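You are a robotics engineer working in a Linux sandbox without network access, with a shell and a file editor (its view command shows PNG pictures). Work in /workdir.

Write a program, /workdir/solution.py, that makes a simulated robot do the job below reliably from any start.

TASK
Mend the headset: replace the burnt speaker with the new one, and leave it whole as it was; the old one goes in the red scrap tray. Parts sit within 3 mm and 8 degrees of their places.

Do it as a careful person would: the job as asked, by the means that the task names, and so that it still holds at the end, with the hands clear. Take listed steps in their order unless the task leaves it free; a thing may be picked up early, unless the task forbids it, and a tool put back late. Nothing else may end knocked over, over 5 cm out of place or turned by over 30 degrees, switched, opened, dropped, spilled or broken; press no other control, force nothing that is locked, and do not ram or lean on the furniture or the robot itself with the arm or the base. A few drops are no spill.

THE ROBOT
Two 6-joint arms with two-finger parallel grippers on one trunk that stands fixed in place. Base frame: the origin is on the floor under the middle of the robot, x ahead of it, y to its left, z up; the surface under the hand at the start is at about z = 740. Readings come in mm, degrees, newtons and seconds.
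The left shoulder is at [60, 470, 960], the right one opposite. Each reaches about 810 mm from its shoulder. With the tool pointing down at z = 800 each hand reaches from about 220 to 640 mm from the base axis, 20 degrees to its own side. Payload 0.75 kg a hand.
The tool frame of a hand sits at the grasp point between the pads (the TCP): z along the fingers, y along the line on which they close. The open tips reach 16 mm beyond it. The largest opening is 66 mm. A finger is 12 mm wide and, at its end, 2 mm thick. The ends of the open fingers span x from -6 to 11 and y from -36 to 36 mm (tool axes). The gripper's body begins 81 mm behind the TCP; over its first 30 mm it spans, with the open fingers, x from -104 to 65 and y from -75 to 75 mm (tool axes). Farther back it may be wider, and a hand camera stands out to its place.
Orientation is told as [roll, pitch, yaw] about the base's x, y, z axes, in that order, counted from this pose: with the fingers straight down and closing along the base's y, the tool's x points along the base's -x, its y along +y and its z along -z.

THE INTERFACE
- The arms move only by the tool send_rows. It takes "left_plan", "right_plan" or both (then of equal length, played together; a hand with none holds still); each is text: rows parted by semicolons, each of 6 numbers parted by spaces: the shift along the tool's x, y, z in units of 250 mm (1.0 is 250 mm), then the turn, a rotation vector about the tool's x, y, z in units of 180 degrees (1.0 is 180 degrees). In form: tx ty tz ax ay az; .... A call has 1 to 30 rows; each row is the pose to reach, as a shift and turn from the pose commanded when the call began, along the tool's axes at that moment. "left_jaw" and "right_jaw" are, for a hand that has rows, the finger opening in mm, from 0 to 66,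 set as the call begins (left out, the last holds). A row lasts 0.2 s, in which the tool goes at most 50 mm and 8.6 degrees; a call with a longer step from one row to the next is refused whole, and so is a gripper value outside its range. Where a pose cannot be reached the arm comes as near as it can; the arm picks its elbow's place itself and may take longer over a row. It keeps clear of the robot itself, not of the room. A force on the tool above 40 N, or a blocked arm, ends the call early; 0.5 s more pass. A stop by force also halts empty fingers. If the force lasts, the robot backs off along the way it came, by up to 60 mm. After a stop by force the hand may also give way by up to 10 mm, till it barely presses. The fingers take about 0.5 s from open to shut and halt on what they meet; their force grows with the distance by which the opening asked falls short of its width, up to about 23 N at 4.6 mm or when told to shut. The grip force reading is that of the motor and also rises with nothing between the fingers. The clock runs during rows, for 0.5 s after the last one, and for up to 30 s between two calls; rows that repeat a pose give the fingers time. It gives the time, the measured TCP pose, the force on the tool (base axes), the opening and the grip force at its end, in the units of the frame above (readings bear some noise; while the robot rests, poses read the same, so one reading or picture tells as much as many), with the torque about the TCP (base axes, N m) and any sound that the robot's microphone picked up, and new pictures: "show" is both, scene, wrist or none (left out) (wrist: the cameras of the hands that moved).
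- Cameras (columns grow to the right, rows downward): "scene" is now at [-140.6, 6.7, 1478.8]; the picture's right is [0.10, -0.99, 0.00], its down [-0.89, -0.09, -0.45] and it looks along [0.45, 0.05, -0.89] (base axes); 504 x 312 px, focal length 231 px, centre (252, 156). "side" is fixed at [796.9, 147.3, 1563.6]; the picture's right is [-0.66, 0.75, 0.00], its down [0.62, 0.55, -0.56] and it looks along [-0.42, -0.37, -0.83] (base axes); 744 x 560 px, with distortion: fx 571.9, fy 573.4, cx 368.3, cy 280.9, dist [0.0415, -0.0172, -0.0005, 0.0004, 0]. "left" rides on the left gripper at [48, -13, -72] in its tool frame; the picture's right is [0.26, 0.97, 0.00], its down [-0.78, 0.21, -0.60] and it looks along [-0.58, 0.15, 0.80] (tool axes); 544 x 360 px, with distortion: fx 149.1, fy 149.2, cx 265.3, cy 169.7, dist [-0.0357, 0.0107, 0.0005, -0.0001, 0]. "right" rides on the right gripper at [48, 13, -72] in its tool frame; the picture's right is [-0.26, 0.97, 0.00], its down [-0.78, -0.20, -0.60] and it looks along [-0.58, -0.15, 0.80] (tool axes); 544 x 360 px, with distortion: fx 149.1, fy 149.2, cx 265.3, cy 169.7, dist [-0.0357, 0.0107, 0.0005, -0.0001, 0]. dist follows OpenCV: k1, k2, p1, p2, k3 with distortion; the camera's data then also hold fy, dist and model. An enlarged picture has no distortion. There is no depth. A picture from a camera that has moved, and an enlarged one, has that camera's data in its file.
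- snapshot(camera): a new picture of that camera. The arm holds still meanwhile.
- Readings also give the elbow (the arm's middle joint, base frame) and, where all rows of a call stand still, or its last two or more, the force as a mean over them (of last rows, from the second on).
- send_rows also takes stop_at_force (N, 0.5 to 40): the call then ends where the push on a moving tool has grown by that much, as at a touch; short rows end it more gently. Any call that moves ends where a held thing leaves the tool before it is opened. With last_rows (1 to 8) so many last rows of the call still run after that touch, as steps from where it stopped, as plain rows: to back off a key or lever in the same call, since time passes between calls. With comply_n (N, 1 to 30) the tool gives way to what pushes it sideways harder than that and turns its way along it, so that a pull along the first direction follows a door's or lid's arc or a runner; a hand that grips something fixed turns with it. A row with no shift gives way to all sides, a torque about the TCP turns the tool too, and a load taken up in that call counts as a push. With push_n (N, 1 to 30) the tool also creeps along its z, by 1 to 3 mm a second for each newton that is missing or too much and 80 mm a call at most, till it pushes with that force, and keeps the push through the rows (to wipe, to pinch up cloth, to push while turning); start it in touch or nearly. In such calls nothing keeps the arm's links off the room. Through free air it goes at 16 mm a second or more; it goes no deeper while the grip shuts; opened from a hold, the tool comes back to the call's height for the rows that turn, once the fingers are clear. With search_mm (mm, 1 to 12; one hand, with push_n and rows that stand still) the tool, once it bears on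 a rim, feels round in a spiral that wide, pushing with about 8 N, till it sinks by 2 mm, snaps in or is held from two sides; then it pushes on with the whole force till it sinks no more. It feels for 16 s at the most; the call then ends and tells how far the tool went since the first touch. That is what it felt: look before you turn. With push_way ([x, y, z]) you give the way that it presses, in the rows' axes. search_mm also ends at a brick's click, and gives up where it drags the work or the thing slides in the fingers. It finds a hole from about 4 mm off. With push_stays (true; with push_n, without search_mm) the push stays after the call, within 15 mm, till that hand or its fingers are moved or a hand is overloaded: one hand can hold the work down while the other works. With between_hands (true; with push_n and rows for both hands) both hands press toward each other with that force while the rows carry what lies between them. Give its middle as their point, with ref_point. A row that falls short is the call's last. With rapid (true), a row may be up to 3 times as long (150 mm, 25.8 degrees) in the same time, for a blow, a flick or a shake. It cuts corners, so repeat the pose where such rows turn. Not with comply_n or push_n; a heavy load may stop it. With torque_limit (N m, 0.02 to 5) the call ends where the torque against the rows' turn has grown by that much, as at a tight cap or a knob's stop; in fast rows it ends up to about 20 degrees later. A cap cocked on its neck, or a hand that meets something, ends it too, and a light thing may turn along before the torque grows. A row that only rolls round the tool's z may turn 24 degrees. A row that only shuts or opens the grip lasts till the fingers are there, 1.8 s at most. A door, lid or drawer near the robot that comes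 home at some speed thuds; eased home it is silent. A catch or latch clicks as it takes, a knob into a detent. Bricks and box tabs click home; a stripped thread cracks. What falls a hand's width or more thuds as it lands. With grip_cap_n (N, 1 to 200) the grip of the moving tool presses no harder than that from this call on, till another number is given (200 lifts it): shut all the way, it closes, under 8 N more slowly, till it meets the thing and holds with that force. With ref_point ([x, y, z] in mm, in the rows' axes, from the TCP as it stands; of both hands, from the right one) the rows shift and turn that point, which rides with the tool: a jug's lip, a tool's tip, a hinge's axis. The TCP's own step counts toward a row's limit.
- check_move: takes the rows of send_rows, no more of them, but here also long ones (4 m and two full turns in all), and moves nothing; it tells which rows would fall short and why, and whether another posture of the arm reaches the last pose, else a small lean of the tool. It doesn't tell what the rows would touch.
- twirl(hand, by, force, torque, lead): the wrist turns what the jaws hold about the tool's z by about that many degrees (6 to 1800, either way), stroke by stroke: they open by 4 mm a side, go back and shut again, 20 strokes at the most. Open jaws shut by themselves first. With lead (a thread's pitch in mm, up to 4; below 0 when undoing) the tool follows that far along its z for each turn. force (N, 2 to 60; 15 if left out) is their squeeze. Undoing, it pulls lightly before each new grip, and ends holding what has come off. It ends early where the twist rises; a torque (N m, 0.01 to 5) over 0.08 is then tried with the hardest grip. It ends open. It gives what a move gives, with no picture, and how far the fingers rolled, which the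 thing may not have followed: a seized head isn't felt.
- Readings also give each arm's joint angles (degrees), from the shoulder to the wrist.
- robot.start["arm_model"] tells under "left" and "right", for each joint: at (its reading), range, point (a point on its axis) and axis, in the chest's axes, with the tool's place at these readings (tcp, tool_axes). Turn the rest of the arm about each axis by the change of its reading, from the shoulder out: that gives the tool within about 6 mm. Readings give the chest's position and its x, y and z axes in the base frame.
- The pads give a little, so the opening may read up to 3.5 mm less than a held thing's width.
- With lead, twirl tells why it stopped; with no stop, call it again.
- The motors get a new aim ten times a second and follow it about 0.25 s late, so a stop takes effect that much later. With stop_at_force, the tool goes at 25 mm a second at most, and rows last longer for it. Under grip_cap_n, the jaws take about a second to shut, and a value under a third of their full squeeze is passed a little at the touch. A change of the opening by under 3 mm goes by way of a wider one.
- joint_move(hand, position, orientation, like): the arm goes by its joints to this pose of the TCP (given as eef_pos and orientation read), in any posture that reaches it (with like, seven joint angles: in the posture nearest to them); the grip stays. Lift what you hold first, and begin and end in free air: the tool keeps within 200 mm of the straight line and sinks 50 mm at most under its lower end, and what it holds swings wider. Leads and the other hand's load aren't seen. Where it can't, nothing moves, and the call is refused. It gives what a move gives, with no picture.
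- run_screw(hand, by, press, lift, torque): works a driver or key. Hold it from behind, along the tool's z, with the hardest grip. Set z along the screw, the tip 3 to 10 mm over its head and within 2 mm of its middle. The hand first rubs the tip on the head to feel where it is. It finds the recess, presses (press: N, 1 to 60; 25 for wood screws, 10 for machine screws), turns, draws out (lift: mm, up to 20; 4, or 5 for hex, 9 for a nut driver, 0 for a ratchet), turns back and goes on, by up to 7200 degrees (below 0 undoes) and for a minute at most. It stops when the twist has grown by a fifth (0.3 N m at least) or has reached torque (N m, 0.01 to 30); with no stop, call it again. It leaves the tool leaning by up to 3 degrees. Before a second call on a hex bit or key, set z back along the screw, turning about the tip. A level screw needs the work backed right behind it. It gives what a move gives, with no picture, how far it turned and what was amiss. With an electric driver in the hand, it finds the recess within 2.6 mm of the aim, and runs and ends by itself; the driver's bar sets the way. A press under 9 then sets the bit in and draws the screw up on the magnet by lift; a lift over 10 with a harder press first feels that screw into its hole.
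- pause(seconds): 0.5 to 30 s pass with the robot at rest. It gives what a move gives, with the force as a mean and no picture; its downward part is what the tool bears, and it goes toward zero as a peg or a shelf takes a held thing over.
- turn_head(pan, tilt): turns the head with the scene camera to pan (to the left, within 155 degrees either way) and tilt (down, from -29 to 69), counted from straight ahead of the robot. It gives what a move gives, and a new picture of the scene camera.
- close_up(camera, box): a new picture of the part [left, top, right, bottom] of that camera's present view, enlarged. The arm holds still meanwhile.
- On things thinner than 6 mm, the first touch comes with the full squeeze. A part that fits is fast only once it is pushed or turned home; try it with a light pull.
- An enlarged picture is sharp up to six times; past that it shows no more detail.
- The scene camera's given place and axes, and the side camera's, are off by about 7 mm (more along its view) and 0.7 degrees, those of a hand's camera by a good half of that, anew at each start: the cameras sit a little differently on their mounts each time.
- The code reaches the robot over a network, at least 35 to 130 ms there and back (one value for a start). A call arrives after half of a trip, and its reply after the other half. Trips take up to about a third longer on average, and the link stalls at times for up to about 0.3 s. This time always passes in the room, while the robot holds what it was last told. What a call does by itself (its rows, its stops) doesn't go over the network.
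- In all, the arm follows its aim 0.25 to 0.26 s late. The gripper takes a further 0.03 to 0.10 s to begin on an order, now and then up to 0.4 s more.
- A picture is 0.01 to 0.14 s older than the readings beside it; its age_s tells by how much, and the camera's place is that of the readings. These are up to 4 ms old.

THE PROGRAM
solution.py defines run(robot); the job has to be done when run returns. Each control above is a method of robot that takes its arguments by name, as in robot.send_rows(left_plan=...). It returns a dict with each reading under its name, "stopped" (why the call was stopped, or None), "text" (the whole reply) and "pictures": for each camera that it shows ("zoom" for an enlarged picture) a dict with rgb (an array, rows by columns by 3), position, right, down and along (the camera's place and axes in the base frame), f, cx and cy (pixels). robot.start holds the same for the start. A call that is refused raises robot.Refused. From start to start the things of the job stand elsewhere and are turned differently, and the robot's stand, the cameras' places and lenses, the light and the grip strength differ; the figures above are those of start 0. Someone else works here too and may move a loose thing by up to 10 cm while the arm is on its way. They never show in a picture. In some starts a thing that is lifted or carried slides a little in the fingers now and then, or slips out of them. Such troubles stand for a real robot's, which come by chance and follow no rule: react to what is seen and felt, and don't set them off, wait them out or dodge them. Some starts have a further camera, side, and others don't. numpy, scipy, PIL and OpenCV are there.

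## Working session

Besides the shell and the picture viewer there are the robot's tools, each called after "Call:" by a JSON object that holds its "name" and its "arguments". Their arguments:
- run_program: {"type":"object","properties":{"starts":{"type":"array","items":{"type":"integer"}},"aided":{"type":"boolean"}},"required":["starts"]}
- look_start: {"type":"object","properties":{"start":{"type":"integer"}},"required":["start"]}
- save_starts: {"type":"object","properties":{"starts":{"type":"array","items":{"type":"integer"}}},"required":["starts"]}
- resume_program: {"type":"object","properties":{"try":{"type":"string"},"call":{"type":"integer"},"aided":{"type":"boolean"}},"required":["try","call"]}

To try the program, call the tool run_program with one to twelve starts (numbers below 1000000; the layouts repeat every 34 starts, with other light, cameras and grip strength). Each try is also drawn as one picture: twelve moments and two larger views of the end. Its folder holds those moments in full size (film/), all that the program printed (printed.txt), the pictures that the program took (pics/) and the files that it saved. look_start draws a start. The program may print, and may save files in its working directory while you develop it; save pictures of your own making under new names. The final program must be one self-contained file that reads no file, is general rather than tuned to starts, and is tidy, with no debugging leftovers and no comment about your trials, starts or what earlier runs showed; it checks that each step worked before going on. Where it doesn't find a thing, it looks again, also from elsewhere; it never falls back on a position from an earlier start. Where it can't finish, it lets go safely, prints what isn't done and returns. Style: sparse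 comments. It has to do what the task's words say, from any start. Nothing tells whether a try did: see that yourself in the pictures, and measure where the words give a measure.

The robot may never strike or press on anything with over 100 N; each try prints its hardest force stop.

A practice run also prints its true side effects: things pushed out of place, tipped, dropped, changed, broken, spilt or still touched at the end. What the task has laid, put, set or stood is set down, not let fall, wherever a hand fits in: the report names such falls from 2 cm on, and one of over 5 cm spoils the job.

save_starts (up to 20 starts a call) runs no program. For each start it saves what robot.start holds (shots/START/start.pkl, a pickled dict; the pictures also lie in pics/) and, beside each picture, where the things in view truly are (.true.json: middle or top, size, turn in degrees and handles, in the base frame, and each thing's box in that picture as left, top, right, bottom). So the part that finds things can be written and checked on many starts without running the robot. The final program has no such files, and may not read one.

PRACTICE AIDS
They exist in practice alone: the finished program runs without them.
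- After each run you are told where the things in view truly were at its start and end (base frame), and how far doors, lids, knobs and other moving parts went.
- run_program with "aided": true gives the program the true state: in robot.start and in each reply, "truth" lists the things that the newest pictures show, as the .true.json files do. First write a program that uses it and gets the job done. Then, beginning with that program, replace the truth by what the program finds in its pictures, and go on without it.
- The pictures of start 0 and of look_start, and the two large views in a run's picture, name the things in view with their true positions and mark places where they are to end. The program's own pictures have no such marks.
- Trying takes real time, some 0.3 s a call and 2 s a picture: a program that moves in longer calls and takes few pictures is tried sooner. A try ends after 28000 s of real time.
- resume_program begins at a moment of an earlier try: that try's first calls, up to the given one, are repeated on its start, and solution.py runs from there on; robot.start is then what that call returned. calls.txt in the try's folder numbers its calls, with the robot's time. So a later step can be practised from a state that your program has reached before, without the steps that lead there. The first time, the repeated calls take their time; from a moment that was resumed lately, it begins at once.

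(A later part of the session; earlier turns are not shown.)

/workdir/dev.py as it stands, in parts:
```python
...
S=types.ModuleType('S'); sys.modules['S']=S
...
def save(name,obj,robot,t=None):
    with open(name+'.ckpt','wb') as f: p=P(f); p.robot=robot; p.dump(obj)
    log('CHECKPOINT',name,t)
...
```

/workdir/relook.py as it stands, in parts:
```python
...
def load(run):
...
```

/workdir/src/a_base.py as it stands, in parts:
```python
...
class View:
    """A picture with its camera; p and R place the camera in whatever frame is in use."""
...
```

```bash
cd /workdir && sed -n 470,920p src/f_job.py
```

```text
        caught = part.snaps and norm(part.pose.p - self.seat(part).p) < 7
        if caught or part.where == 'rack':
            p, R = hand.pose()
            # A hard pull cocks the part, so a fresh grip is tried before a harder pull.
            part.tugs += caught
            if not self.work(hand, Pose(p + (20 if caught else 10) * UP, R), 1, np.clip(6 + 3 * part.tugs, 11, 20)):
                hand.go(p + UP, R, straight=True)
                raise Lost
            heights = [5]
        else:
            heights = [8] if loose else [4, 9, 15]
        part.where = 'hand'
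        self.rise(hand, heights)
        return hand, grip.goal

    def release(self, hand, part):
        self.holding = None
        hand.grip(part.opening - 3)
        self.rise(hand, [5, part.height / 2 - part.hold + 14])

    def see_held(self, hand, view):
        """Measure how the part sits in the fingers."""
        part, local = self.holding, view.within(hand.pose())
        if part in self.pins:
            # A pin stays midway between the fingers, but it slides and swivels there.
            local.free = np.ones_like(local.free)
            for hull in FINGER:
                local.cover(on_finger(hull, np.sign(local.p[1]), hand.gap), 1)
            p, R = shifted(self.held, PIN_GRIP * UP)
            x = unit(np.cross((0, 1, 0), R[:, 2]))
            grip = Pose(p * (1, 0, 1), np.c_[x, (0, 1, 0), np.cross(x, (0, 1, 0))])
            local = local.within(grip)
            held, share = fit(HELD_PIN, local, HERE, (.5, .25, 1.2, 1, 7, .1), grain=(.5, 1, .6, 90, 2, 90))
            if share < .85:
                other = fit(HELD_PIN, local, HERE, (2.5, .25, 3, 1, 14, .1), grain=(.8, 1, .8, 90, 3.5, 90))
                held, share = other if other[1] > share + .1 else (held, share)
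            held = shifted(compose(grip, held), -PIN_GRIP * UP)
            held = Pose(held.p, swing(R[:, 2], held.R[:, 2]) @ R)
        else:
            turn = 1.5 if part is self.plate else .1
            held, share = fit(part.shape, local, self.held, (1.5, 1, 1.5, 2, 3, turn))
            if share < (.55 if part is self.pad else .75):
                held, share = max((held, share), fit(part.shape, local, self.held, (4, 2, 4, 4, 10, 3 * turn)),
                                  key=lambda result: result[1])
        if share > .4:
            self.held = held
        self.check_hold(hand)

    def aim(self, hand, goal):
        """The pose of the hand that puts the held part on the goal, upright as far as the arm can."""
        part = self.holding
        R = goal.R if part is self.plate else swing(part.pose.R[:, 2], goal.R[:, 2]) @ part.pose.R
        foot = UP * part.height / 2
        for share in (1, .7, .4, 0):
            turned = rot(share * rotvec(R @ part.pose.R.T)) @ part.pose.R
            pose = compose(Pose(goal.p + (turned - R) @ foot, turned), inverse(self.held))
            if hand.solve(pose.p + (STAND_OFF + part.depth) * hand.slant(*pose), pose.R) is not None:
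                break
        return pose

    def set_down(self, hand, goal):
        part = self.holding
        self.travel(hand, compose(Pose(goal.p + 20 * UP, goal.R), inverse(self.held)))
        self.look(hand)
        self.see_held(hand, hand.zoom(part.rim(margin=8)))
        p, R = self.aim(hand, goal)
        hand.heard = ''
        for height in (17, 10):
            hand.go(p + height * hand.slant(p, R), R)
        hand.glide(p + 5 * UP - hand.pose().p)
        self.lower(hand, p[2] - 7)
        hand.glide(.3 * UP)
        part.pose, part.where = Pose(part.pose.p, goal.R), 'loose'
        self.release(hand, part)
        if not self.measure(hand, part):
            raise Lost

    def ease(self, hand, goal):
        """Turn a held pin about its axis if the arm then reaches the goal better; tells whether it did."""
        p, R = self.aim(hand, goal)
        angles = np.arange(-6, 7) * 10.
        turns = np.array([[rot([0, 0, angle]) for angle in angles]])
        p, R = goal.p + turns @ (p - goal.p), turns @ R
        cost = (strain(hand, p, R) + crowding(self.holding, p, R, self.blocks(self.holding)))[0] + abs(angles) / 20
        if cost.min() < cost[6] - 2:
            self.stand_off(hand, Pose(p[0, cost.argmin()] + 13 * UP, R[0, cost.argmin()]))
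        return cost.min() < cost[6] - 2

    def insert(self, hand, goal, where):
        """Put the held part into the cup or the rack; tells whether it went in, and was let go."""
        part, is_pin = self.holding, self.holding in self.pins
        goal_of, see = (self.slot, self.see_rack) if where == 'rack' else (
            self.seat, self.track_cup if part.radius > 30 else self.see_cup)
        catch = part.snaps and where == 'cup'
        clear = UP * (part.depth + 3)

        def judge(doubt=NARROW):
            """See the part and its goal in one picture."""
            self.check_hold(hand)
            view = hand.zoom(np.r_[part.rim(margin=4), part.rim(goal_of(part), 21 if is_pin else 51 - part.radius)])
            self.see_held(hand, view)
            return any(see(view, d, [(part.shape, part.pose)]) for d in (doubt, WIDE))

        def over():
            p, R = self.aim(hand, goal_of(part))
            return Pose(p + clear, R)

        def off():
            judge()
            return shifted(part.pose, -UP * part.height / 3).p - shifted(goal_of(part), -UP * part.height / 3).p

        def find_goal(*afresh):
            for high in afresh:
                self.look(hand, high)
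                if judge(WIDE):
                    return
            raise Trouble('the %s is not to be seen in its place' % where)

        self.stand_off(hand, compose(Pose(goal.p + clear, goal.R), inverse(self.held)))
        find_goal(False, True)
        if where == 'rack' and self.ease(hand, goal_of(part)):
            find_goal(False, True)
        for attempt in range(12 if is_pin else 6 if part is self.plate else 3):
            if attempt:
                self.rise(hand, [part.depth, part.depth + STAND_OFF])
                judge(2 * NARROW)
            # Later tries aim a little around the place that the pictures give.
            yaw = bearing(-hand.pose().R[:, 0])
            clear[:2] = (part.ahead * heading(yaw) + .5 * attempt ** .5 * heading(yaw + 43 + 137 * attempt))[:2]
            if not self.close_in(hand, over, part.within, judge):
                find_goal(True)
                if not self.close_in(hand, over, part.within, judge):
                    raise Trouble('the %s gets out of sight' % where)
            home = Pose(vec(*hand.pose(hand.landed).p[:2], (over().p - clear)[2]), hand.pose().R)
            if part is self.plate:
                self.lower(hand, home.p[2] + 1, 3, 3)
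            else:
                short = self.lower(hand, home.p[2] - 1.5, 3, 6.5 if is_pin else 4) - 1.5
            if 'snap' in hand.heard or part is self.pad:
                break
            if is_pin:
                # Held deep, a pin is in once the fingertips touch down.
                tips = hand.pose().p[2] - 5 * abs(home.R[2, 0]) - goal_of(part).p[2]
                inside = short < (6.5 if catch else 4) or short < 7 and tips < 2
            else:
                miss = off()
                inside = miss[2] < (part.depth - 2 if catch else 4 if part is self.plate else 2) and norm(miss[:2]) < 2.5
            if inside and catch:
                self.work(hand, Pose(home.p - 4 * UP, home.R), -1, 12)
                if is_pin and attempt < 4 and 'snap' not in hand.heard:
                    inside = hand.pose().p[2] - home.p[2] < 1.5
            if inside:
                break
        else:
            if is_pin or part is self.plate:
                self.rise(hand, [part.depth, part.depth + 10])
                return False
        for _ in range(3 * (part is self.plate)):
            if norm(miss[:2]) > .55:
                hand.glide(-.8 * miss * (1, 1, 0))
                miss = off()
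        if part is self.gasket and angle_between(part.pose.R[:, 2], self.cup.R[:, 2]) > 4:
            # It rides on the speaker's rim, and drops over it once it is moved toward its high side.
            hand.glide(1.3 * unit((self.cup.R - part.pose.R)[:, 2] * (1, 1, 0)))
        part.where, part.pose = where, goal_of(part)
        self.release(hand, part)
        return True

    def press(self, hand, part):
        """Press a part home with the fingertips."""
        R = hand.pose().R
        p = shifted(self.seat(part), UP * part.height / 2).p - R @ vec(4.5 * np.sign(-R[2, 0]), 0, 0)
        over = Pose(p + 9 * UP, R)
        self.stand_off(hand, over)
        hand.grip({self.pad: 66, self.screen: 30}.get(part, 0))
        self.close_in(hand, lambda: over, .8)
        self.lower(hand, p[2])
        self.work(hand, Pose(p - 4 * UP, R), -1, 24)
        self.rise(hand, [6, 18])
        hand.grip(part.opening)

    def seated(self, hand, part, slack=0.):
        """Whether a close picture shows the part in its place; if not, it counts as loose."""
        view = hand.zoom(part.rim(margin=26 if part in self.pins else max(52 - part.radius, 12)))
        part.where = 'loose'
        shape = PIN[:2] if part in self.pins else PAD_ON_CUP if part is self.pad else part.shape
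        part.pose, share = fit(shape, view, part.pose, (1.5, 1.5, 2.5, 4, 4, 3 if part is self.plate else .1))
        front = [(shape, part.pose)]
        if part.radius > 30:
            self.track_cup(view, WIDE, front)
        elif any(self.see_cup(view, doubt, front) for doubt in (2 * NARROW, WIDE)):
            cradle = self.see_cradle(view, front)
            if cradle is not None:
                self.perch = self.cup.p - cradle
        p, R = compose(inverse(self.seat(part)), part.pose)
        aside = norm(p[:2]) + (.5 + .5 * abs(wrap(level(R)[1], 90))) * (part is self.plate)
        if part.snaps and 'snap' in hand.heard or (share > .4 and aside < 2 + slack and p[2] < 1.5 + slack + part.snaps
                                                   and angle_between(R[:, 2], UP) < 2.5 + slack + 4 * part.snaps):
            part.where = 'cup'
            self.set_cup(shifted(part.pose, -part.seat) if part is self.plate else self.cup)
        return part.where == 'cup'

    def inspect(self, part):
        hand = self.plan(part, self.seat(part)).hand or self.hands[0]
        self.travel(hand, self.station(hand, self.cup.p, 805))
        hand.grip(66)
        hand.heard = ''
        self.look(hand)
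        return self.seated(hand, part, .3)

    # ------------------------------------------------------------ the steps

    def carry(self, part, goal_of, finish):
        """Take a part and finish with it, finding it again wherever it gets lost."""
        self.last_place = part.pose.p
        for attempt in range(16):
            try:
                if part.where == 'upset':
                    self.right(part)
                    if part.where == 'rack' and finish == self.to_rack:
                        return
                elif finish(*self.pick(part, lambda goal=goal_of(): self.plan(part, goal))):
                    return
            except Lost:
                self.recover(part, attempt)
            except Trouble:
                if attempt > 5:
                    raise
                self.park()
                self.recover(part, attempt)
        raise Trouble('the %s does not stay in the fingers or in its place' % part.name)

    def park(self):
        """Set down what is held, on a free place."""
        for hand in self.hands:
            if hand.out and self.holding:
                with contextlib.suppress(Lost):
                    self.rise(hand, [10])
                    self.set_down(hand, self.parking(self.holding, [hand]))

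    def recover(self, part, attempt):
        """Get the hand clear and look for the part again."""
        stays = part.where in ('cup', 'rack') and (self.holding or attempt % 2 == 0)
        opening, self.holding = (self.holding or part).opening, None
        hand = min(self.hands, key=lambda hand: (not hand.out, norm(hand.shoulder() - self.last_place)))
        if hand.gap < opening - 4:
            hand.grip(opening)
        p, R = hand.pose()
        hand.go(vec(p[0], p[1], max(p[2], 835)), R, straight=True)
        hand.grip(66)
        if stays:
            part.pose = self.seat(part) if part.where == 'cup' else self.slot(part)
            self.look(hand)
        else:
            self.locate(part, hand)

    def topple(self, pin):
        """Bring a pin that stands on its head to a free place, and push it over."""
        goal = self.parking(pin, room=32)
        hand, goal = self.pick(pin, lambda: self.plan(pin, goal))
        self.set_down(hand, goal)
        hand.glide(-10 * UP)
        for _ in range(3):
            hand.glide(8 * hand.pose().R[:, 1])
        raise Lost

    def right(self, part):
        """Turn an upset part the right way up, or else lay it where that can be done."""
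        upset = part.upset
        if upset.shape is FLIPPED_PIN:
            self.topple(upset)
        options = [(self.plan_swing(part, upset).cost, None, None)]
        forms = [upset] + [upset.like(width=19, opening=36, lie=90)] * (part in self.pins)
        for hands in (self.hands[:1], self.hands[1:], self.hands) * bool(options[0][0] > 10):
            for yaw in range(0, 360, 40):
                goal = Pose(self.parking(upset, hands, 30).p, rot([0, 0, yaw]))
                after = min(self.plan_swing(part, upset.like(pose=goal)).cost, 40)
                options += [(self.plan(form, goal).cost + after + form.width / 3, form, goal) for form in forms]
        _, form, goal = min(options, key=lambda option: option[0])
        if form:
            self.set_down(*self.pick(form, lambda: self.plan(form, goal)))
            upset.pose = form.pose
            return
        hand, _ = self.pick(upset, lambda: self.plan_swing(part, upset))
        self.holding, self.held, part.where = part, compose(self.held, LAID), 'hand'
        self.swing_up(hand)
        self.to_rack(hand)

    def swing_up(self, hand):
        """Stand the held pin up: the board's far edge holds its tip while the hand draws back."""
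        def upright():
            return bearing(-self.held.R[[2, 0], 2])

        def look():
            self.see_held(hand, hand.zoom(self.holding.rim(margin=8)))
            return shifted(self.held, -9.5 * UP)
        edge = BOARD_MIDDLE + (BOARD_SIZE[0] / 2, 245 if hand.side == 'left' else -240, -3)
        R = tool(0, np.clip(upright() - 42, 24, 36))
        self.stand_off(hand, Pose(edge + (18, 0, 12), R))
        self.look(hand)
        start = Pose(edge + (7, 0, 0) - R @ look().p, R)
        self.close_in(hand, lambda: start, 1.5)
        hand.grip(0, 3)
        for _ in range(26):
            tip = compose(hand.pose(), look()).p
            if upright() < 27 or tip[0] < edge[0] - 8:
                break
            hand.glide(vec(-1.5, 0, np.clip((edge - tip)[2], -1, 2)))
        hand.grip(0, 25)
        hand.go(hand.pose().p + (4, 0, 0), R)
        self.rise(hand, [22])
        look()
        if not -5 < upright() < 42:
            self.set_down(hand, self.parking(self.holding, [hand]))
            raise Lost

    def parking(self, part, hands=None, room=24):
        """A free place on the board that these hands reach well; if none are given, the hand that reaches the part."""
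        spots = grid((BOARD_SIZE / 2 - max(part.radius, 20) - 8) // 10 * 10, (10, 10)) + BOARD_MIDDLE[:2]
        blocks = np.r_[self.blocks(part), [(0, 0, 50, 0), (*LABEL[:2], 25, 0), (*RACK[:2] - (0, 40), 40, 0),
                                           (*RACK[:2] + (0, 40), 40, 0), (*self.tray[:2], 62, 0)]]
        free = (np.linalg.norm(spots[:, None] - blocks[:, :2], axis=-1) - blocks[:, 2]).min(1) - part.radius

        def far(hand, P):
            return ((np.linalg.norm(P - hand.shoulder()[:2], axis=-1) - 530 + 15 * (room - 24)).clip(0) / 30) ** 2
        if hands:
            cost = sum(far(hand, spots) for hand in hands)
        else:
            cost = np.min([far(hand, part.pose.p[:2]) + far(hand, spots) for hand in self.hands], 0)
        best = spots[(cost + np.linalg.norm(spots, axis=1) / 60 + ((room - free).clip(0) / 3) ** 2).argmin()]
        return Pose(vec(*best, BOARD_Z + part.height / 2), rot([0, 0, level(part.pose.R)[1]]))

    def lay_aside(self, part):
        def finish(hand, goal):
            self.set_down(hand, goal)
            return True
        self.carry(part, lambda: self.parking(part), finish)

    def rack_pins(self):
        costs = np.zeros((4, 4))
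        for k, pin in enumerate(self.pins):
            blocks = self.blocks(pin)
            here = efforts(self.hands, pin, pin.pose, blocks)
            for hole in range(4):
                self.slots[pin] = hole
                there = efforts(self.hands, pin, self.slot(pin), blocks)
                costs[k, hole] = (here.min(-1) + there.min(-1)).min()
        order = min(itertools.permutations(range(4)), key=lambda holes: (costs[range(4), holes] ** 2).sum())
        self.slots = dict(zip(self.pins, order))
        for pin in self.pins:
            self.carry(pin, lambda: self.slot(pin), self.to_rack)

    def to_rack(self, hand, goal=None):
        pin = self.holding
        if goal is None:
            turn = bearing(self.slot(pin).p - hand.shoulder()) - bearing(-hand.pose().R[:, 0])
            goal = Pose(self.slot(pin).p, rot([0, 0, level(pin.pose.R)[1] + turn]))
        if not self.insert(hand, goal, 'rack'):
            self.set_down(hand, self.parking(pin, [hand]))
            return False
        if not self.measure(hand, pin):
            pin.where = 'loose'
            raise Lost
        return True

    def scrap(self, part):
        def goal_of():
            return Pose(self.tray + UP * part.height / 2, np.eye(3))

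        def finish(hand, goal):
            for _ in range(3):
                self.travel(hand, compose(Pose(goal_of().p + 35 * UP, goal.R), inverse(self.held)))
                tray, _ = find_tray(self.look(hand), self.tray[:2], (130, 130))
                if tray is None:
                    raise Trouble('the scrap tray is gone')
                moved_by, self.tray = norm(tray - self.tray), tray
                if moved_by < 12:
                    break
            self.set_down(hand, Pose(goal_of().p, goal.R))
            return norm((part.pose.p - self.tray)[:2]) < 28
        self.carry(part, goal_of, finish)

    def put_back(self, part):
        def finish(hand, goal):
            if self.insert(hand, goal, 'cup'):
                if part.snaps and 'snap' not in hand.heard:
                    self.press(hand, part)
                self.seated(hand, part, .2 * attempt)
            elif part in self.pins:
                self.to_rack(hand)
            else:
                self.set_down(hand, self.parking(part, [hand]))
            return True
        for attempt in range(6):
            self.carry(part, lambda: self.seat(part), finish)
            if part.where == 'cup':
                return
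            if part is self.plate or part is self.gasket and attempt:
                self.clear_cup(part)
            elif part.where == 'rack' and all(pin.where == 'rack' for pin in self.pins):
                self.clear_cup(self.plate)
                self.put_back(self.plate)
        raise Trouble('the %s does not go into its place' % part.name)

    def clear_cup(self, part):
        """Lay the part aside, and see to it that the one under it sits right."""
        if norm((part.pose.p - self.cup.p)[:2]) < 45 + part.radius:
            self.lay_aside(part)
        under = self.gasket if part is self.plate else self.new
        if not self.inspect(under):
            self.put_back(under)

    def steps(self):
        yield 'find the headset, the tray and the new speaker', self.survey
        for part in (self.pad, self.screen):
            yield 'take off the ' + part.name, lambda part=part: self.lay_aside(part)
        yield 'pull the pins', self.rack_pins
        for part in (self.plate, self.gasket):
            yield 'take off the ' + part.name, lambda part=part: self.lay_aside(part)
        yield 'put the burnt speaker in the tray', lambda: self.scrap(self.old)
        for part in (self.new, self.gasket, self.plate, *self.pins[::-1], self.screen, self.pad):
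            yield 'fit the ' + part.name, lambda part=part: self.put_back(part)

    def let_go(self):
        with contextlib.suppress(Trouble):
            self.park()
        for hand in self.hands:
            if hand.out and self.holding:
                hand.grip(60)
        try:
            self.withdraw()
        except Trouble as trouble:
            print('The hand is not clear: %s.' % trouble)


def run(robot):
    job = Job(robot)
    steps = list(job.steps())
    try:
        while steps:
            steps[0][1]()
            steps.pop(0)
    except Trouble as trouble:
        print('Stopped: %s. Not done: %s.' % (trouble, '; '.join(name for name, _ in steps)))
    job.let_go()
```

```bash
cd /workdir && cat devrun.py stub.py inj_pins.py ls.sh ed.py; cat dev.py | head -80
```

```text
"""Instrumented run of src/* (logs to dev.txt, views to views.pkl)."""
from dev import *
import cv2,time,traceback,functools
STATE=dict(job=None,C=None,depth=0,n=0,t=0)
def truth(reply):
    if 'truth' in reply and STATE['C'] is not None:
        STATE['T']=[(t['name'],np.array(t['centre'])-STATE['C'],t.get('tilt'),t.get('yaw')) for t in reply['truth'] if 'centre' in t]
KEY={'ear pad':'ear pad','dust screen':'screen','pin':'pin','plate':'plate','gasket':'gasket','burnt speaker':'burnt','new speaker':'new speaker'}
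def tstr(part):
    c=[t for t in STATE.get('T',()) if KEY[part.name] in t[0]]
    if not c: return ''
    t=min(c,key=lambda t:S.norm(t[1]-part.pose.p)); return ' TRUE %s t%s y%s'%(F(t[1],0),t[2],t[3])
def L(*a): log('%6.1f'%STATE['t']+' '*STATE['depth'],*a)
class Robot:
    def __init__(s,r): s.r=r; s.Refused=r.Refused; s.start=r.start
    def __getattr__(s,n):
        f=getattr(s.r,n)
        def g(**k):
            STATE['n']+=1
            if STATE['n']>STATE.get('cap',1700): raise RuntimeError('call cap')
            try: r=f(**k)
            except s.Refused as e: L('REFUSED',n,e); raise
            STATE['t']=r.get('time',STATE['t'])
            if n in('snapshot','close_up','turn_head'): truth(r)
            extra=' | '.join(l for l in r['text'].split('\n') if l.startswith('heard'))
            if r.get('stopped') or extra: L('!!',r.get('stopped') or '',extra)
            return r
        return g
def store(tag,view,h=None):
    v=S.copy.copy(view); v.rgb=cv2.imencode('.jpg',np.round(v.rgb/v.gain).clip(0,255).astype(np.uint8),[1,95,cv2.IMWRITE_JPEG_SAMPLING_FACTOR,cv2.IMWRITE_JPEG_SAMPLING_FACTOR_444])[1]
    v.free=np.packbits(v.free>.5,axis=1); v.packed=True; v.blurred={}
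    d=dict(tag=tag,view=v,truth=STATE.get('T'),fits=[],time=STATE['t'])
    if h is not None: d.update(pose=h.pose(),q=h.q.copy(),gap=h.gap,side=h.side,error=h.error.copy(),mount=h.mount)
    flush(); STATE['pending']=d; STATE['k']=STATE.get('k',-1)+1; STATE['view']=view
def flush():
    d=STATE.pop('pending',None)
    if d:
        with open('views.pkl','ab') as f: pickle.dump(d,f)
def wrapm(cls,name,after=None,before=None):
    f=getattr(cls,name)
    @functools.wraps(f)
    def g(self,*a,**k):
        if before: before(self,*a,**k); STATE['depth']+=1
        try: r=f(self,*a,**k)
        except Exception as e:
            if before: L('raised',type(e).__name__,e)
            raise
        finally:
            if before: STATE['depth']-=1
        if after: after(self,r,*a,**k)
        return r
    setattr(cls,name,g)
def shape_name(sh):
    for n in('PAD','PAD_ON_CUP','SCREEN','GASKET','SPEAKER','PIN','HELD_PIN','LYING_PIN','FLIPPED_PIN','PLATE','CUP','CRADLE','RACK_TOP'):
        full=getattr(S,n)
        if sh is full: return n
        for i,pc in enumerate(full):
            if pc is sh[0]: return n+('' if len(sh)==len(full) else '[%d:%d]'%(i,i+len(sh)))
    return 'RACK_TOP'
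def instrument():
    H,J=S.Hand,S.Job
    wrapm(H,'go',lambda h,r,p,R,force=None,straight=False:L(h.side[0],'go',F(p),'miss',F(r),'' if force is None else 'f%.1f'%force,'F%s'%F(h.reply[h.side+'_contact_force'],0) if force else ''))
    dr=H.drive; go=H.go
    def drive(h,c):
        q0,c0,t0=h.q.copy(),h.command.copy(),STATE['t']; dr(h,c)
        with open('moves.pkl','ab') as f: pickle.dump(dict(side=h.side,q0=q0,c0=c0,c=c,q=h.q.copy(),t0=t0,t=STATE['t'],go=STATE.get('go'),sag=h.sag,J=h.chain(h.q)[2],F=h.reply[h.side+'_contact_force'],gap=h.gap),f)
    def go2(h,p,R,force=None,straight=False):
        STATE['go']=(h.solve(p,R),force,straight); return go(h,p,R,force,straight)
    H.drive=drive; H.go=go2
    gl=H.glide
    def glide(h,step,loaded=False):
        p=h.pose(h.landed).p; STATE['go']=(h.q,'glide',0); gl(h,step,loaded); L(h.side[0],'glide',F(step),'miss',F(h.pose().p-p-step),'at',F(h.pose().p),'LOADED' if loaded else '')
    H.glide=glide
    wrapm(J,'hole_filled',lambda j,r,*a:L('hole filled',r))
    wrapm(H,'grip',lambda h,r,gap,*a:L('grip',gap,'->',h.gap))
    wrapm(H,'calibrate',lambda h,r:L('calib',r,F(h.mount[0])))
    def lk(h,v): store('look',v,h); L('look #%d'%STATE['k'],'%.2f'%h.agree,'jump',F(h.pose().p-STATE['p0']))
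    f=H.look
    def look(h,*a): STATE['p0']=h.pose().p; v=f(h,*a); lk(h,v); return v
    H.look=look
    wrapm(H,'zoom',lambda h,v,P:(store('zoom',v,h),L('zoom #%d'%STATE['k'],'call',STATE['n'])))
    wrapm(J,'head_zoom',lambda j,v,P:(store('head',v),L('headzoom #%d'%STATE['k'])))
    fit=S.fit; search=S.search
    def fit2(shape,view,pose,doubt,front=(),**k):
        r=fit(shape,view,pose,doubt,front,**k)
        if not STATE.get('quiet'):
            v=STATE['view']; T=S.compose(S.Pose(v.p,v.R),S.inverse(S.Pose(view.p,view.R))); P=S.compose(T,r[0])
            L('  fit',shape_name(shape),PS(P),'d',F(r[0].p-pose.p),'q%.2f'%r[1])
            if 'pending' in STATE: STATE['pending']['fits'].append((shape_name(shape),P,r[1],S.compose(T,pose)))
        return r
    def search2(*a):
        STATE['quiet']=1; r=search(*a); STATE['quiet']=0; L('  search',' '.join('%s%.2f'%(F(p.p,0),q) for p,q in sorted(r,key=lambda r:-r[1])[:4])); return r
    S.fit=fit2; S.search=search2
    ft=S.find_tray
    def ft2(*a):
        r=ft(*a); L('  tray',r[0] is not None and F(r[0]),'%.2f'%r[1],[F(t[1],0) for t in STATE.get('T',()) if 'tray' in t[0]]); return r
    S.find_tray=ft2
    def planned(j,g,part,goal):
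        if g.hand:
            p,R=S.compose(part.pose,S.inverse(g.held)); STATE.get('mute') or L('plan',g.hand.side,'cost %.1f yaw %.0f lean %.0f'%(g.cost,S.bearing(-R[:,0]),np.degrees(np.arcsin(-R[2,0]))),'off',F(p-part.pose.p),'goal',F(goal.p))
    wrapm(J,'plan',planned)
    wrapm(J,'plan_swing',lambda j,g,part,u:planned(j,g,u,u.pose))
    wrapm(J,'right',before=lambda j,p:(L('RIGHT',PS(p.upset.pose)+tstr(p.upset)),STATE.update(mute=1)))
    wrapm(J,'topple',before=lambda j,p:L('TOPPLE'))
    wrapm(J,'swing_up',lambda j,r,h:L('swung'),before=lambda j,h:L('SWING'))
    wrapm(J,'in_hole',lambda j,r,h,v,p:L('standing',r,p.where))
    wrapm(J,'hunt',lambda j,p,*a:L('hunt',p and (shape_name(p.shape),PS(p.pose)+tstr(p))))
    mt=J.match
    def match(j,p,v,near):
        STATE['quiet']=1; r=mt(j,p,v,near); STATE['quiet']=0; L('  match',shape_name(p.shape),PS(r[1]),'q%.2f'%r[0])
        if 'pending' in STATE: STATE['pending']['fits'].append((shape_name(p.shape),r[1],r[0],near))
        return r
    J.match=match
    wrapm(J,'park',before=lambda j:j.holding and L('PARK')); wrapm(J,'ease',lambda j,r,*a:r and L('EASED'))
    for n in('pick','locate','press'): wrapm(J,n,before=lambda j,*a,n=n:(STATE.update(mute=0),L(n.upper(),[x.name for x in a if isinstance(x,S.Part)])))
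    wrapm(J,'let_go',before=lambda j:L('LET GO'))
    wrapm(J,'carry',before=lambda j,p,*a:L('=== CARRY',p.name,'call',STATE['n']))
    for n in('set_down','insert','close_in','inspect','clear_cup'): wrapm(J,n,before=lambda j,*a,n=n:L(n.upper()))
    wrapm(J,'work',lambda j,r,*a:L('work ->',r),lambda j,h,pose,way,lim:L('work',way,lim))
    wrapm(J,'lower',lambda j,r,*a:L('lowered, short %.1f'%r))
    wrapm(J,'measure',lambda j,r,h,p,*a:L('measure',r,PS(p.pose)+tstr(p)))
    wrapm(J,'see_held',lambda j,r,h,v:L('held',F(j.held.p),'up %.0f'%S.bearing(-j.held.R[[2,0],2]),PS(j.holding.pose)+tstr(j.holding)))
    wrapm(J,'seated',lambda j,r,h,p,*a:L('SEATED',r,PS(p.pose)+tstr(p),'cup',PS(j.cup),'perch',F(j.perch)))
def main(robot,body=None):
    for t in robot.start.get('truth',()):
        if t['name']=='black ear pad' and STATE['C'] is None: STATE['C']=np.array(t['centre'])*[1,1,0]
    instrument(); t0=time.time()
    try: (body or S.run)(Robot(robot))
    except Exception: log(traceback.format_exc()); print(traceback.format_exc()[-600:])
    flush(); log('END real %.0f s, calls %d'%(time.time()-t0,STATE['n']))
def inject(job,rng,wanted,span=(1,14)):
    """Let each wanted part slip once, some moves after it was lifted."""
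    H=S.Hand; dr=H.drive; left={}
    def drive(h,c):
        dr(h,c); p=job.holding
        if p is not None and p.where=='hand' and wanted(p):
            left.setdefault(p,rng.integers(*span)); left[p]-=1
            if left[p]==0:
                L('INJECT',p.name,PS(S.compose(h.pose(),job.held)))
                h.read(h.rows(np.zeros((4,6)),**{h.side+'_jaw':min(66,p.width+8)})); h.read(h.rows(np.zeros((4,6)),**{h.side+'_jaw':0}))
    H.drive=drive
    return left
import sys; sys.path.insert(0,'/workdir')
import devrun
def run(robot): devrun.main(robot)
import sys; sys.path.insert(0,'/workdir')
import devrun, numpy as np
from devrun import S, L
def body(robot):
    job=S.Job(robot); devrun.STATE['cap']=850
    rng=np.random.default_rng(int(abs(sum(robot.start['left_eef_pos'])*10)))
    devrun.inject(job,rng,lambda p:p in job.pins,(1,12))
    try:
        for name,step in list(job.steps())[:4]: step()
    except S.Trouble as t: print('Stopped',t); L('TROUBLE',t)
    job.let_go()
def run(robot): devrun.main(robot,body)
#!/bin/bash
# ls.sh RUN from to [grep -v pattern]
sed -n "$2,$3p" runs/$1/dev.txt | grep -v -E "${4:-ZZZ}" | sed -E 's/ +/ /g; s/ call [0-9]+//; s/ d \[[^]]*\]//' | cut -c1-125
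def sub(p,*pairs):
    s=open(p).read()
    for a,b in pairs:
        assert s.count(a)==1,(p,a,s.count(a))
        s=s.replace(a,b)
    open(p,'w').write(s)
def between(p,a,b,new):
    s=open(p).read(); i=s.index(a); j=s.index(b,i) if b else len(s)
    open(p,'w').write(s[:i]+new+s[j:])
"""dev helpers: exec the src parts into one namespace, log pictures, checkpoint."""
import glob,pickle,sys,types,os
import numpy as np
np.set_printoptions(precision=2,suppress=True,linewidth=220)
S=types.ModuleType('S'); sys.modules['S']=S
for f in sorted(glob.glob('/workdir/src/*.py')): exec(compile(open(f).read(),f,'exec'),S.__dict__)
def log(*a):
    with open('dev.txt','a') as f: print(*a,file=f)
def F(v,n=1): return '['+' '.join('%.*f'%(n,a) for a in v)+']'
def st(h,tag=''):
    p,R=h.pose(); r=h.reply
    extra=' | '.join(l for l in r['text'].split('\n') if not l.startswith(('left','right','time','chest','head')))
    log(f"{r['time']:.1f}",h.side[0],tag,F(p),'off',F(h.q-h.command),'F',F(r[h.side+'_contact_force'],0),'gap',h.gap,r['stopped'] or '',extra)
def keep(tag,view,h=None,**kw):
    v=S.copy.copy(view); v.rgb=np.round(v.rgb/v.gain).astype(np.uint8); v.free=np.packbits(v.free>.5,axis=1); v.packed=True; v.blurred={}
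    d=dict(tag=tag,view=v,**kw)
    if h is not None: d.update(pose=h.pose(),q=h.q.copy(),gap=h.gap,side=h.side,error=h.error.copy(),mount=h.mount,time=h.reply['time'])
    with open('views.pkl','ab') as f: pickle.dump(d,f)
    return view
def views(run,want=None):
    out=[]
    if not run.startswith('runs'): run=sorted(glob.glob('/workdir/runs/%s*'%run),key=len)[0]
    with open(run+'/views.pkl','rb') as f:
        k=-1
        while True:
            try: d=pickle.load(f)
            except EOFError: return out
            k+=1; d['k']=k
            if want and not want(d): continue
            v=d['view']
            if v.rgb.ndim<3: v.rgb=S.cv2.imdecode(v.rgb,1)
            if getattr(v,'packed',False): v.free=np.unpackbits(v.free,axis=1)[:,:v.rgb.shape[1]]
            if not hasattr(v,'gain'): v.gain=np.array([.85,.8,.8])
            v.rgb=v.rgb.astype(np.float32)*np.float32(v.gain); v.free=v.free.astype(np.float32); v.blurred={}; out.append(d)
class P(pickle.Pickler):
    def persistent_id(s,o): return 'robot' if o is s.robot else None
def save(name,obj,robot,t=None):
    with open(name+'.ckpt','wb') as f: p=P(f); p.robot=robot; p.dump(obj)
    log('CHECKPOINT',name,t)
def restore(path,robot):
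    u=pickle.Unpickler(open('/workdir/runs/'+path+'.ckpt','rb')); u.persistent_load=lambda i:robot
    return u.load()
def draw(im,uv,col=(255,0,255),r=14):
    import cv2
    for u,v in np.reshape(uv,(-1,2)):
        if abs(u)<1e4 and abs(v)<1e4: cv2.circle(im,(int(u*16),int(v*16)),r,col,-1,cv2.LINE_AA,4)
def sheet(ims,cols=3,w=544,out='/workdir/pics/m1.png',tags=None):
    import cv2
    from PIL import Image
    h=int(w*360/544); ims=[cv2.resize(np.clip(i,0,255).astype(np.uint8),(w,h),interpolation=cv2.INTER_AREA) for i in ims]
    for k,i in enumerate(ims): cv2.putText(i,str(tags[k] if tags else k),(3,12),0,.45,(255,255,0),1,cv2.LINE_AA)
    while len(ims)%cols: ims.append(ims[0]*0)
    Image.fromarray(np.vstack([np.hstack(ims[i:i+cols]) for i in range(0,len(ims),cols)])).save(out)
def overlay(view,shape,pose,hidden=(),im=None,col=(0,255,0)):
    if im is None: im=np.ascontiguousarray((255*(view.rgb.clip(0,255)/255)**.8).astype(np.uint8))
    e=S.trace(shape,view,pose,hidden)[0]
    if len(e): draw(im,view.project(e[:,0]@pose.R.T+pose.p),col,12)
    return im
def PS(pose):
    r=S.rotvec(S.swing(S.UP,pose.R[:,2])); return F(pose.p)+' t'+F(r[:2])+' y%.1f'%S.bearing((S.swing(pose.R[:,2],S.UP)@pose.R)[:,0])
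```

```bash
cd /workdir && grep -n "fit the new" runs/051_start1{59,62,68}/dev.txt; sed -n 735,800p runs/051_start159/dev.txt | cut -c1-220
```

```text
 405.8     match SPEAKER [-2.5 -304.9 764.1] t[0.3 -0.3] y9.5 q0.99
 405.8   measure True [-2.5 -304.9 764.1] t[0.3 -0.3] y9.5 TRUE [-2 -304 762] t0 y-81.0
 405.8 === CARRY new speaker call 482
 405.8  PICK ['new speaker']
 405.8   plan left cost 2.6 yaw -180 lean -27 off [-1.0 0.0 1.4] goal [-1.2 -1.7 773.0]
 407.2   r go [-5.3 -304.9 850.0] miss [1.1 0.4 3.0]  
 408.6   r go [-121.8 -457.1 930.0] miss [1.9 0.9 5.1]  
 410.3   l go [-119.6 22.9 860.0] miss [-2.5 -0.8 -1.1]  
 410.3   look #89 0.89 jump [-2.2 0.1 -2.4]
 412.0   l go [-112.4 32.2 815.1] miss [-0.1 -0.6 -1.1]  
 413.4   l go [-119.6 22.9 792.5] miss [-0.4 -1.3 2.1]  
 414.8   grip 51 -> 51.4
 414.8   look #90 1.00 jump [-0.8 3.4 -0.8]
 414.8   zoom #91 call 491
 414.8     match SPEAKER [-125.1 25.3 755.2] t[0.3 -41.2] y0.1 q0.77
 414.8   measure True [-125.1 25.3 755.2] t[0.3 -41.2] y0.1 TRUE [-124 27 754] t40 y-160.0
 414.8   CLOSE_IN
 414.8    REFUSED joint_move it found no way there; nothing moved
 416.4    l go [-119.4 23.4 797.2] miss [-0.2 -1.7 1.4]  
 417.1    !! stopped (left hand): the arm was blocked (hand on the robot's body); the commanded pose is now the measured one 
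 417.1    l go [-122.5 24.3 788.2] miss [3.0 -2.6 10.9]  
 417.9    !! stopped (left hand): the arm was blocked (hand on the robot's body); the commanded pose is now the measured one 
 417.9    l glide [-5.0 3.2 -16.9] miss [5.3 -3.7 17.0] at [-119.1 21.1 799.2] 
 418.7    !! stopped (left hand): the arm was blocked (hand on the robot's body); the commanded pose is now the measured one 
 418.7    l glide [-7.0 4.2 -22.0] miss [7.1 -4.6 22.0] at [-119.1 20.7 799.2] 
 419.5    l go [-119.4 23.4 797.2] miss [0.5 -2.3 2.5]  
 420.2    !! stopped (left hand): the arm was blocked (hand on the robot's body); the commanded pose is now the measured one 
 420.2    l go [-122.5 24.3 788.2] miss [3.5 -3.1 11.5]  
 421.0    !! stopped (left hand): the arm was blocked (hand on the robot's body); the commanded pose is now the measured one 
 421.0    l glide [-5.6 3.7 -17.5] miss [5.2 -4.2 17.6] at [-119.3 20.7 799.8] 
 421.8    !! stopped (left hand): the arm was blocked (hand on the robot's body); the commanded pose is now the measured one 
 421.8    l glide [-6.9 4.6 -22.6] miss [6.9 -4.8 22.6] at [-119.3 20.5 799.8] 
 422.6    l go [-119.4 23.4 797.2] miss [0.2 -2.3 2.9]  
 423.3    !! stopped (left hand): the arm was blocked (hand on the robot's body); the commanded pose is now the measured one 
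 423.3    l go [-122.5 24.3 788.2] miss [3.6 -2.8 11.7]  
 424.1    !! stopped (left hand): the arm was blocked (hand on the robot's body); the commanded pose is now the measured one 
 424.1    l glide [-5.7 3.4 -17.7] miss [5.6 -4.1 17.7] at [-118.8 20.8 799.9] 
 424.9    !! stopped (left hand): the arm was blocked (hand on the robot's body); the commanded pose is now the measured one 
 424.9    l glide [-7.3 4.5 -22.7] miss [7.3 -4.8 22.7] at [-118.9 20.6 799.9] 
 425.7    l go [-119.4 23.4 797.2] miss [0.5 -2.2 2.7]  
 426.4    !! stopped (left hand): the arm was blocked (hand on the robot's body); the commanded pose is now the measured one 
 426.4    l go [-122.5 24.3 788.2] miss [3.5 -2.9 11.7]  
 427.2    !! stopped (left hand): the arm was blocked (hand on the robot's body); the commanded pose is now the measured one 
 427.2    l glide [-5.6 3.5 -17.7] miss [5.5 -3.8 17.7] at [-118.9 21.0 799.9] 
 428.0    !! stopped (left hand): the arm was blocked (hand on the robot's body); the commanded pose is now the measured one 
 428.0    l glide [-7.2 4.3 -22.7] miss [7.2 -4.2 22.7] at [-119.0 21.1 799.9] 
 428.8    l go [-119.4 23.4 797.2] miss [0.2 -1.8 2.6]  
 429.6    !! stopped (left hand): the arm was blocked (hand on the robot's body); the commanded pose is now the measured one 
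 429.6    l go [-122.5 24.3 788.2] miss [3.3 -2.5 11.4]  
 430.4    !! stopped (left hand): the arm was blocked (hand on the robot's body); the commanded pose is now the measured one 
 430.4    l glide [-5.3 3.1 -17.4] miss [5.4 -3.8 17.8] at [-119.1 21.0 800.0] 
 431.2    !! stopped (left hand): the arm was blocked (hand on the robot's body); the commanded pose is now the measured one 
 431.2    l glide [-7.1 4.3 -22.8] miss [7.1 -4.6 22.9] at [-119.0 20.7 800.1] 
 432.0   l glide [0.0 -0.0 -3.4] miss [-0.1 0.2 3.0] at [-119.2 20.9 799.7] 
 432.9   l glide [-2.1 3.3 -3.3] miss [2.1 -4.6 2.6] at [-119.1 19.6 799.0] LOADED
 432.9   lowered, short 42.5
 432.9   raised Lost a part is not in the fingers, or not where it was thought to be
 434.6  l go [-119.1 19.6 835.0] miss [1.1 0.3 1.9]  
 436.1  grip 66 -> 65.7
 436.1  LOCATE ['new speaker']
 437.4   l go [-128.3 47.9 835.0] miss [0.6 0.4 1.5]  
 438.7   l go [-151.0 48.7 835.0] miss [-0.4 0.1 -1.3]  
 438.7   look #92 0.92 jump [1.1 -1.1 0.8]
 438.7     search [-124 25 752]0.62 [-123 22 747]0.57 [-123 22 748]0.52 [-132 62 751]0.29
 438.7   zoom #93 call 521
 438.7     match SPEAKER [-124.4 25.9 754.2] t[-0.4 -41.3] y-3.5 q0.82
```

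```bash
cd /workdir && cd runs && grep -c "robot's body" */dev.txt | grep -v ":0" ; grep -h "REFUSED\|blocked" */dev.txt | sed -E 's/^ *[0-9.]+ +//' | sort | uniq -c | sort -rn | head; grep -c REFUSED */dev.txt | grep -v ":0"
```

```text
051_start159/dev.txt:180
051_start162/dev.txt:106
    286 !! stopped (left hand): the arm was blocked (hand on the robot's body); the commanded pose is now the measured one 
    159 REFUSED joint_move it found no way there; nothing moved
038_start5/dev.txt:1
044_start0/dev.txt:7
044_start12/dev.txt:1
045_start18/dev.txt:2
050_start136/dev.txt:17
051_start136/dev.txt:17
051_start159/dev.txt:70
051_start162/dev.txt:11
051_start168/dev.txt:33
```

View /workdir/start0/pics/000_side.png

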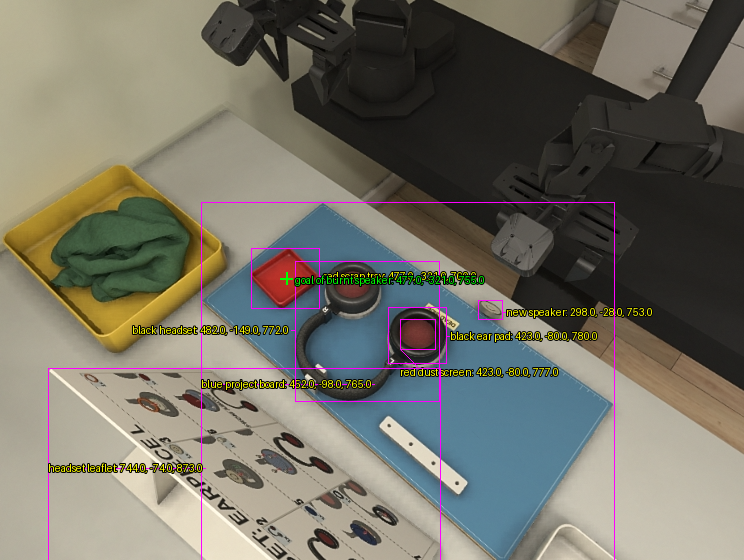

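```bash
cd /workdir && cat > t_beam.py <<'E'
from dev import *
st=pickle.load(open('shots/0/start.pkl','rb'))
v=S.View(st['pictures']['side'])
from PIL import Image
im=(255*(v.rgb/v.gain/255).clip(0,1)**.45).astype(np.uint8)
Image.fromarray(im[:460,250:]).resize((988,920)).save('pics/m1.png')
print(st['arm_model']['left']['point'], st['chest position'])
print(st['text'][:1500])
E
python3 t_beam.py
```

```text
[[60.0, 470.0, -48.0], [60.0, 470.0, 0.0], [60.0, 470.0, 0.0], [189.2, 274.9, 196.9], [298.2, 110.4, 229.6], [352.7, 28.2, 246.0], [351.6, 29.7, 141.3]] [0.1, -0.0, 959.9]
time: 0.0
left_eef_pos: [350.6, 31.2, 1006.3]
left_orientation: [0.8, 0.5, -0.3]
left_contact_force: [0.1, -0.2, -0.3]
left_moment: [0.01, 0.0, 0.01]
left_finger_gap: 66.1
left_grasp_force: 0.0
left_joint angles: [56.5, 38.7, 0.0, 41.9, 0.0, 100.4, 56.2]
left_elbow: [190.4, 273.7, 1154.5]
right_eef_pos: [390.0, -315.6, 1101.1]
right_orientation: [-0.3, 0.6, 0.2]
right_contact_force: [-0.4, -0.1, -0.2]
right_moment: [-0.02, 0.0, -0.01]
right_finger_gap: 66.0
right_grasp_force: 0.1
right_joint angles: [25.1, 2.0, 0.0, 79.8, 0.0, 99.0, 24.8]
right_elbow: [123.0, -438.4, 1263.0]
chest position: [0.1, -0.0, 959.9]
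chest axes: [[1.0, 0.0, 0.0], [0.0, 1.0, 0.0], [0.0, 0.0, 1.0]]
head pan, tilt: [5.8, 63.1]
```

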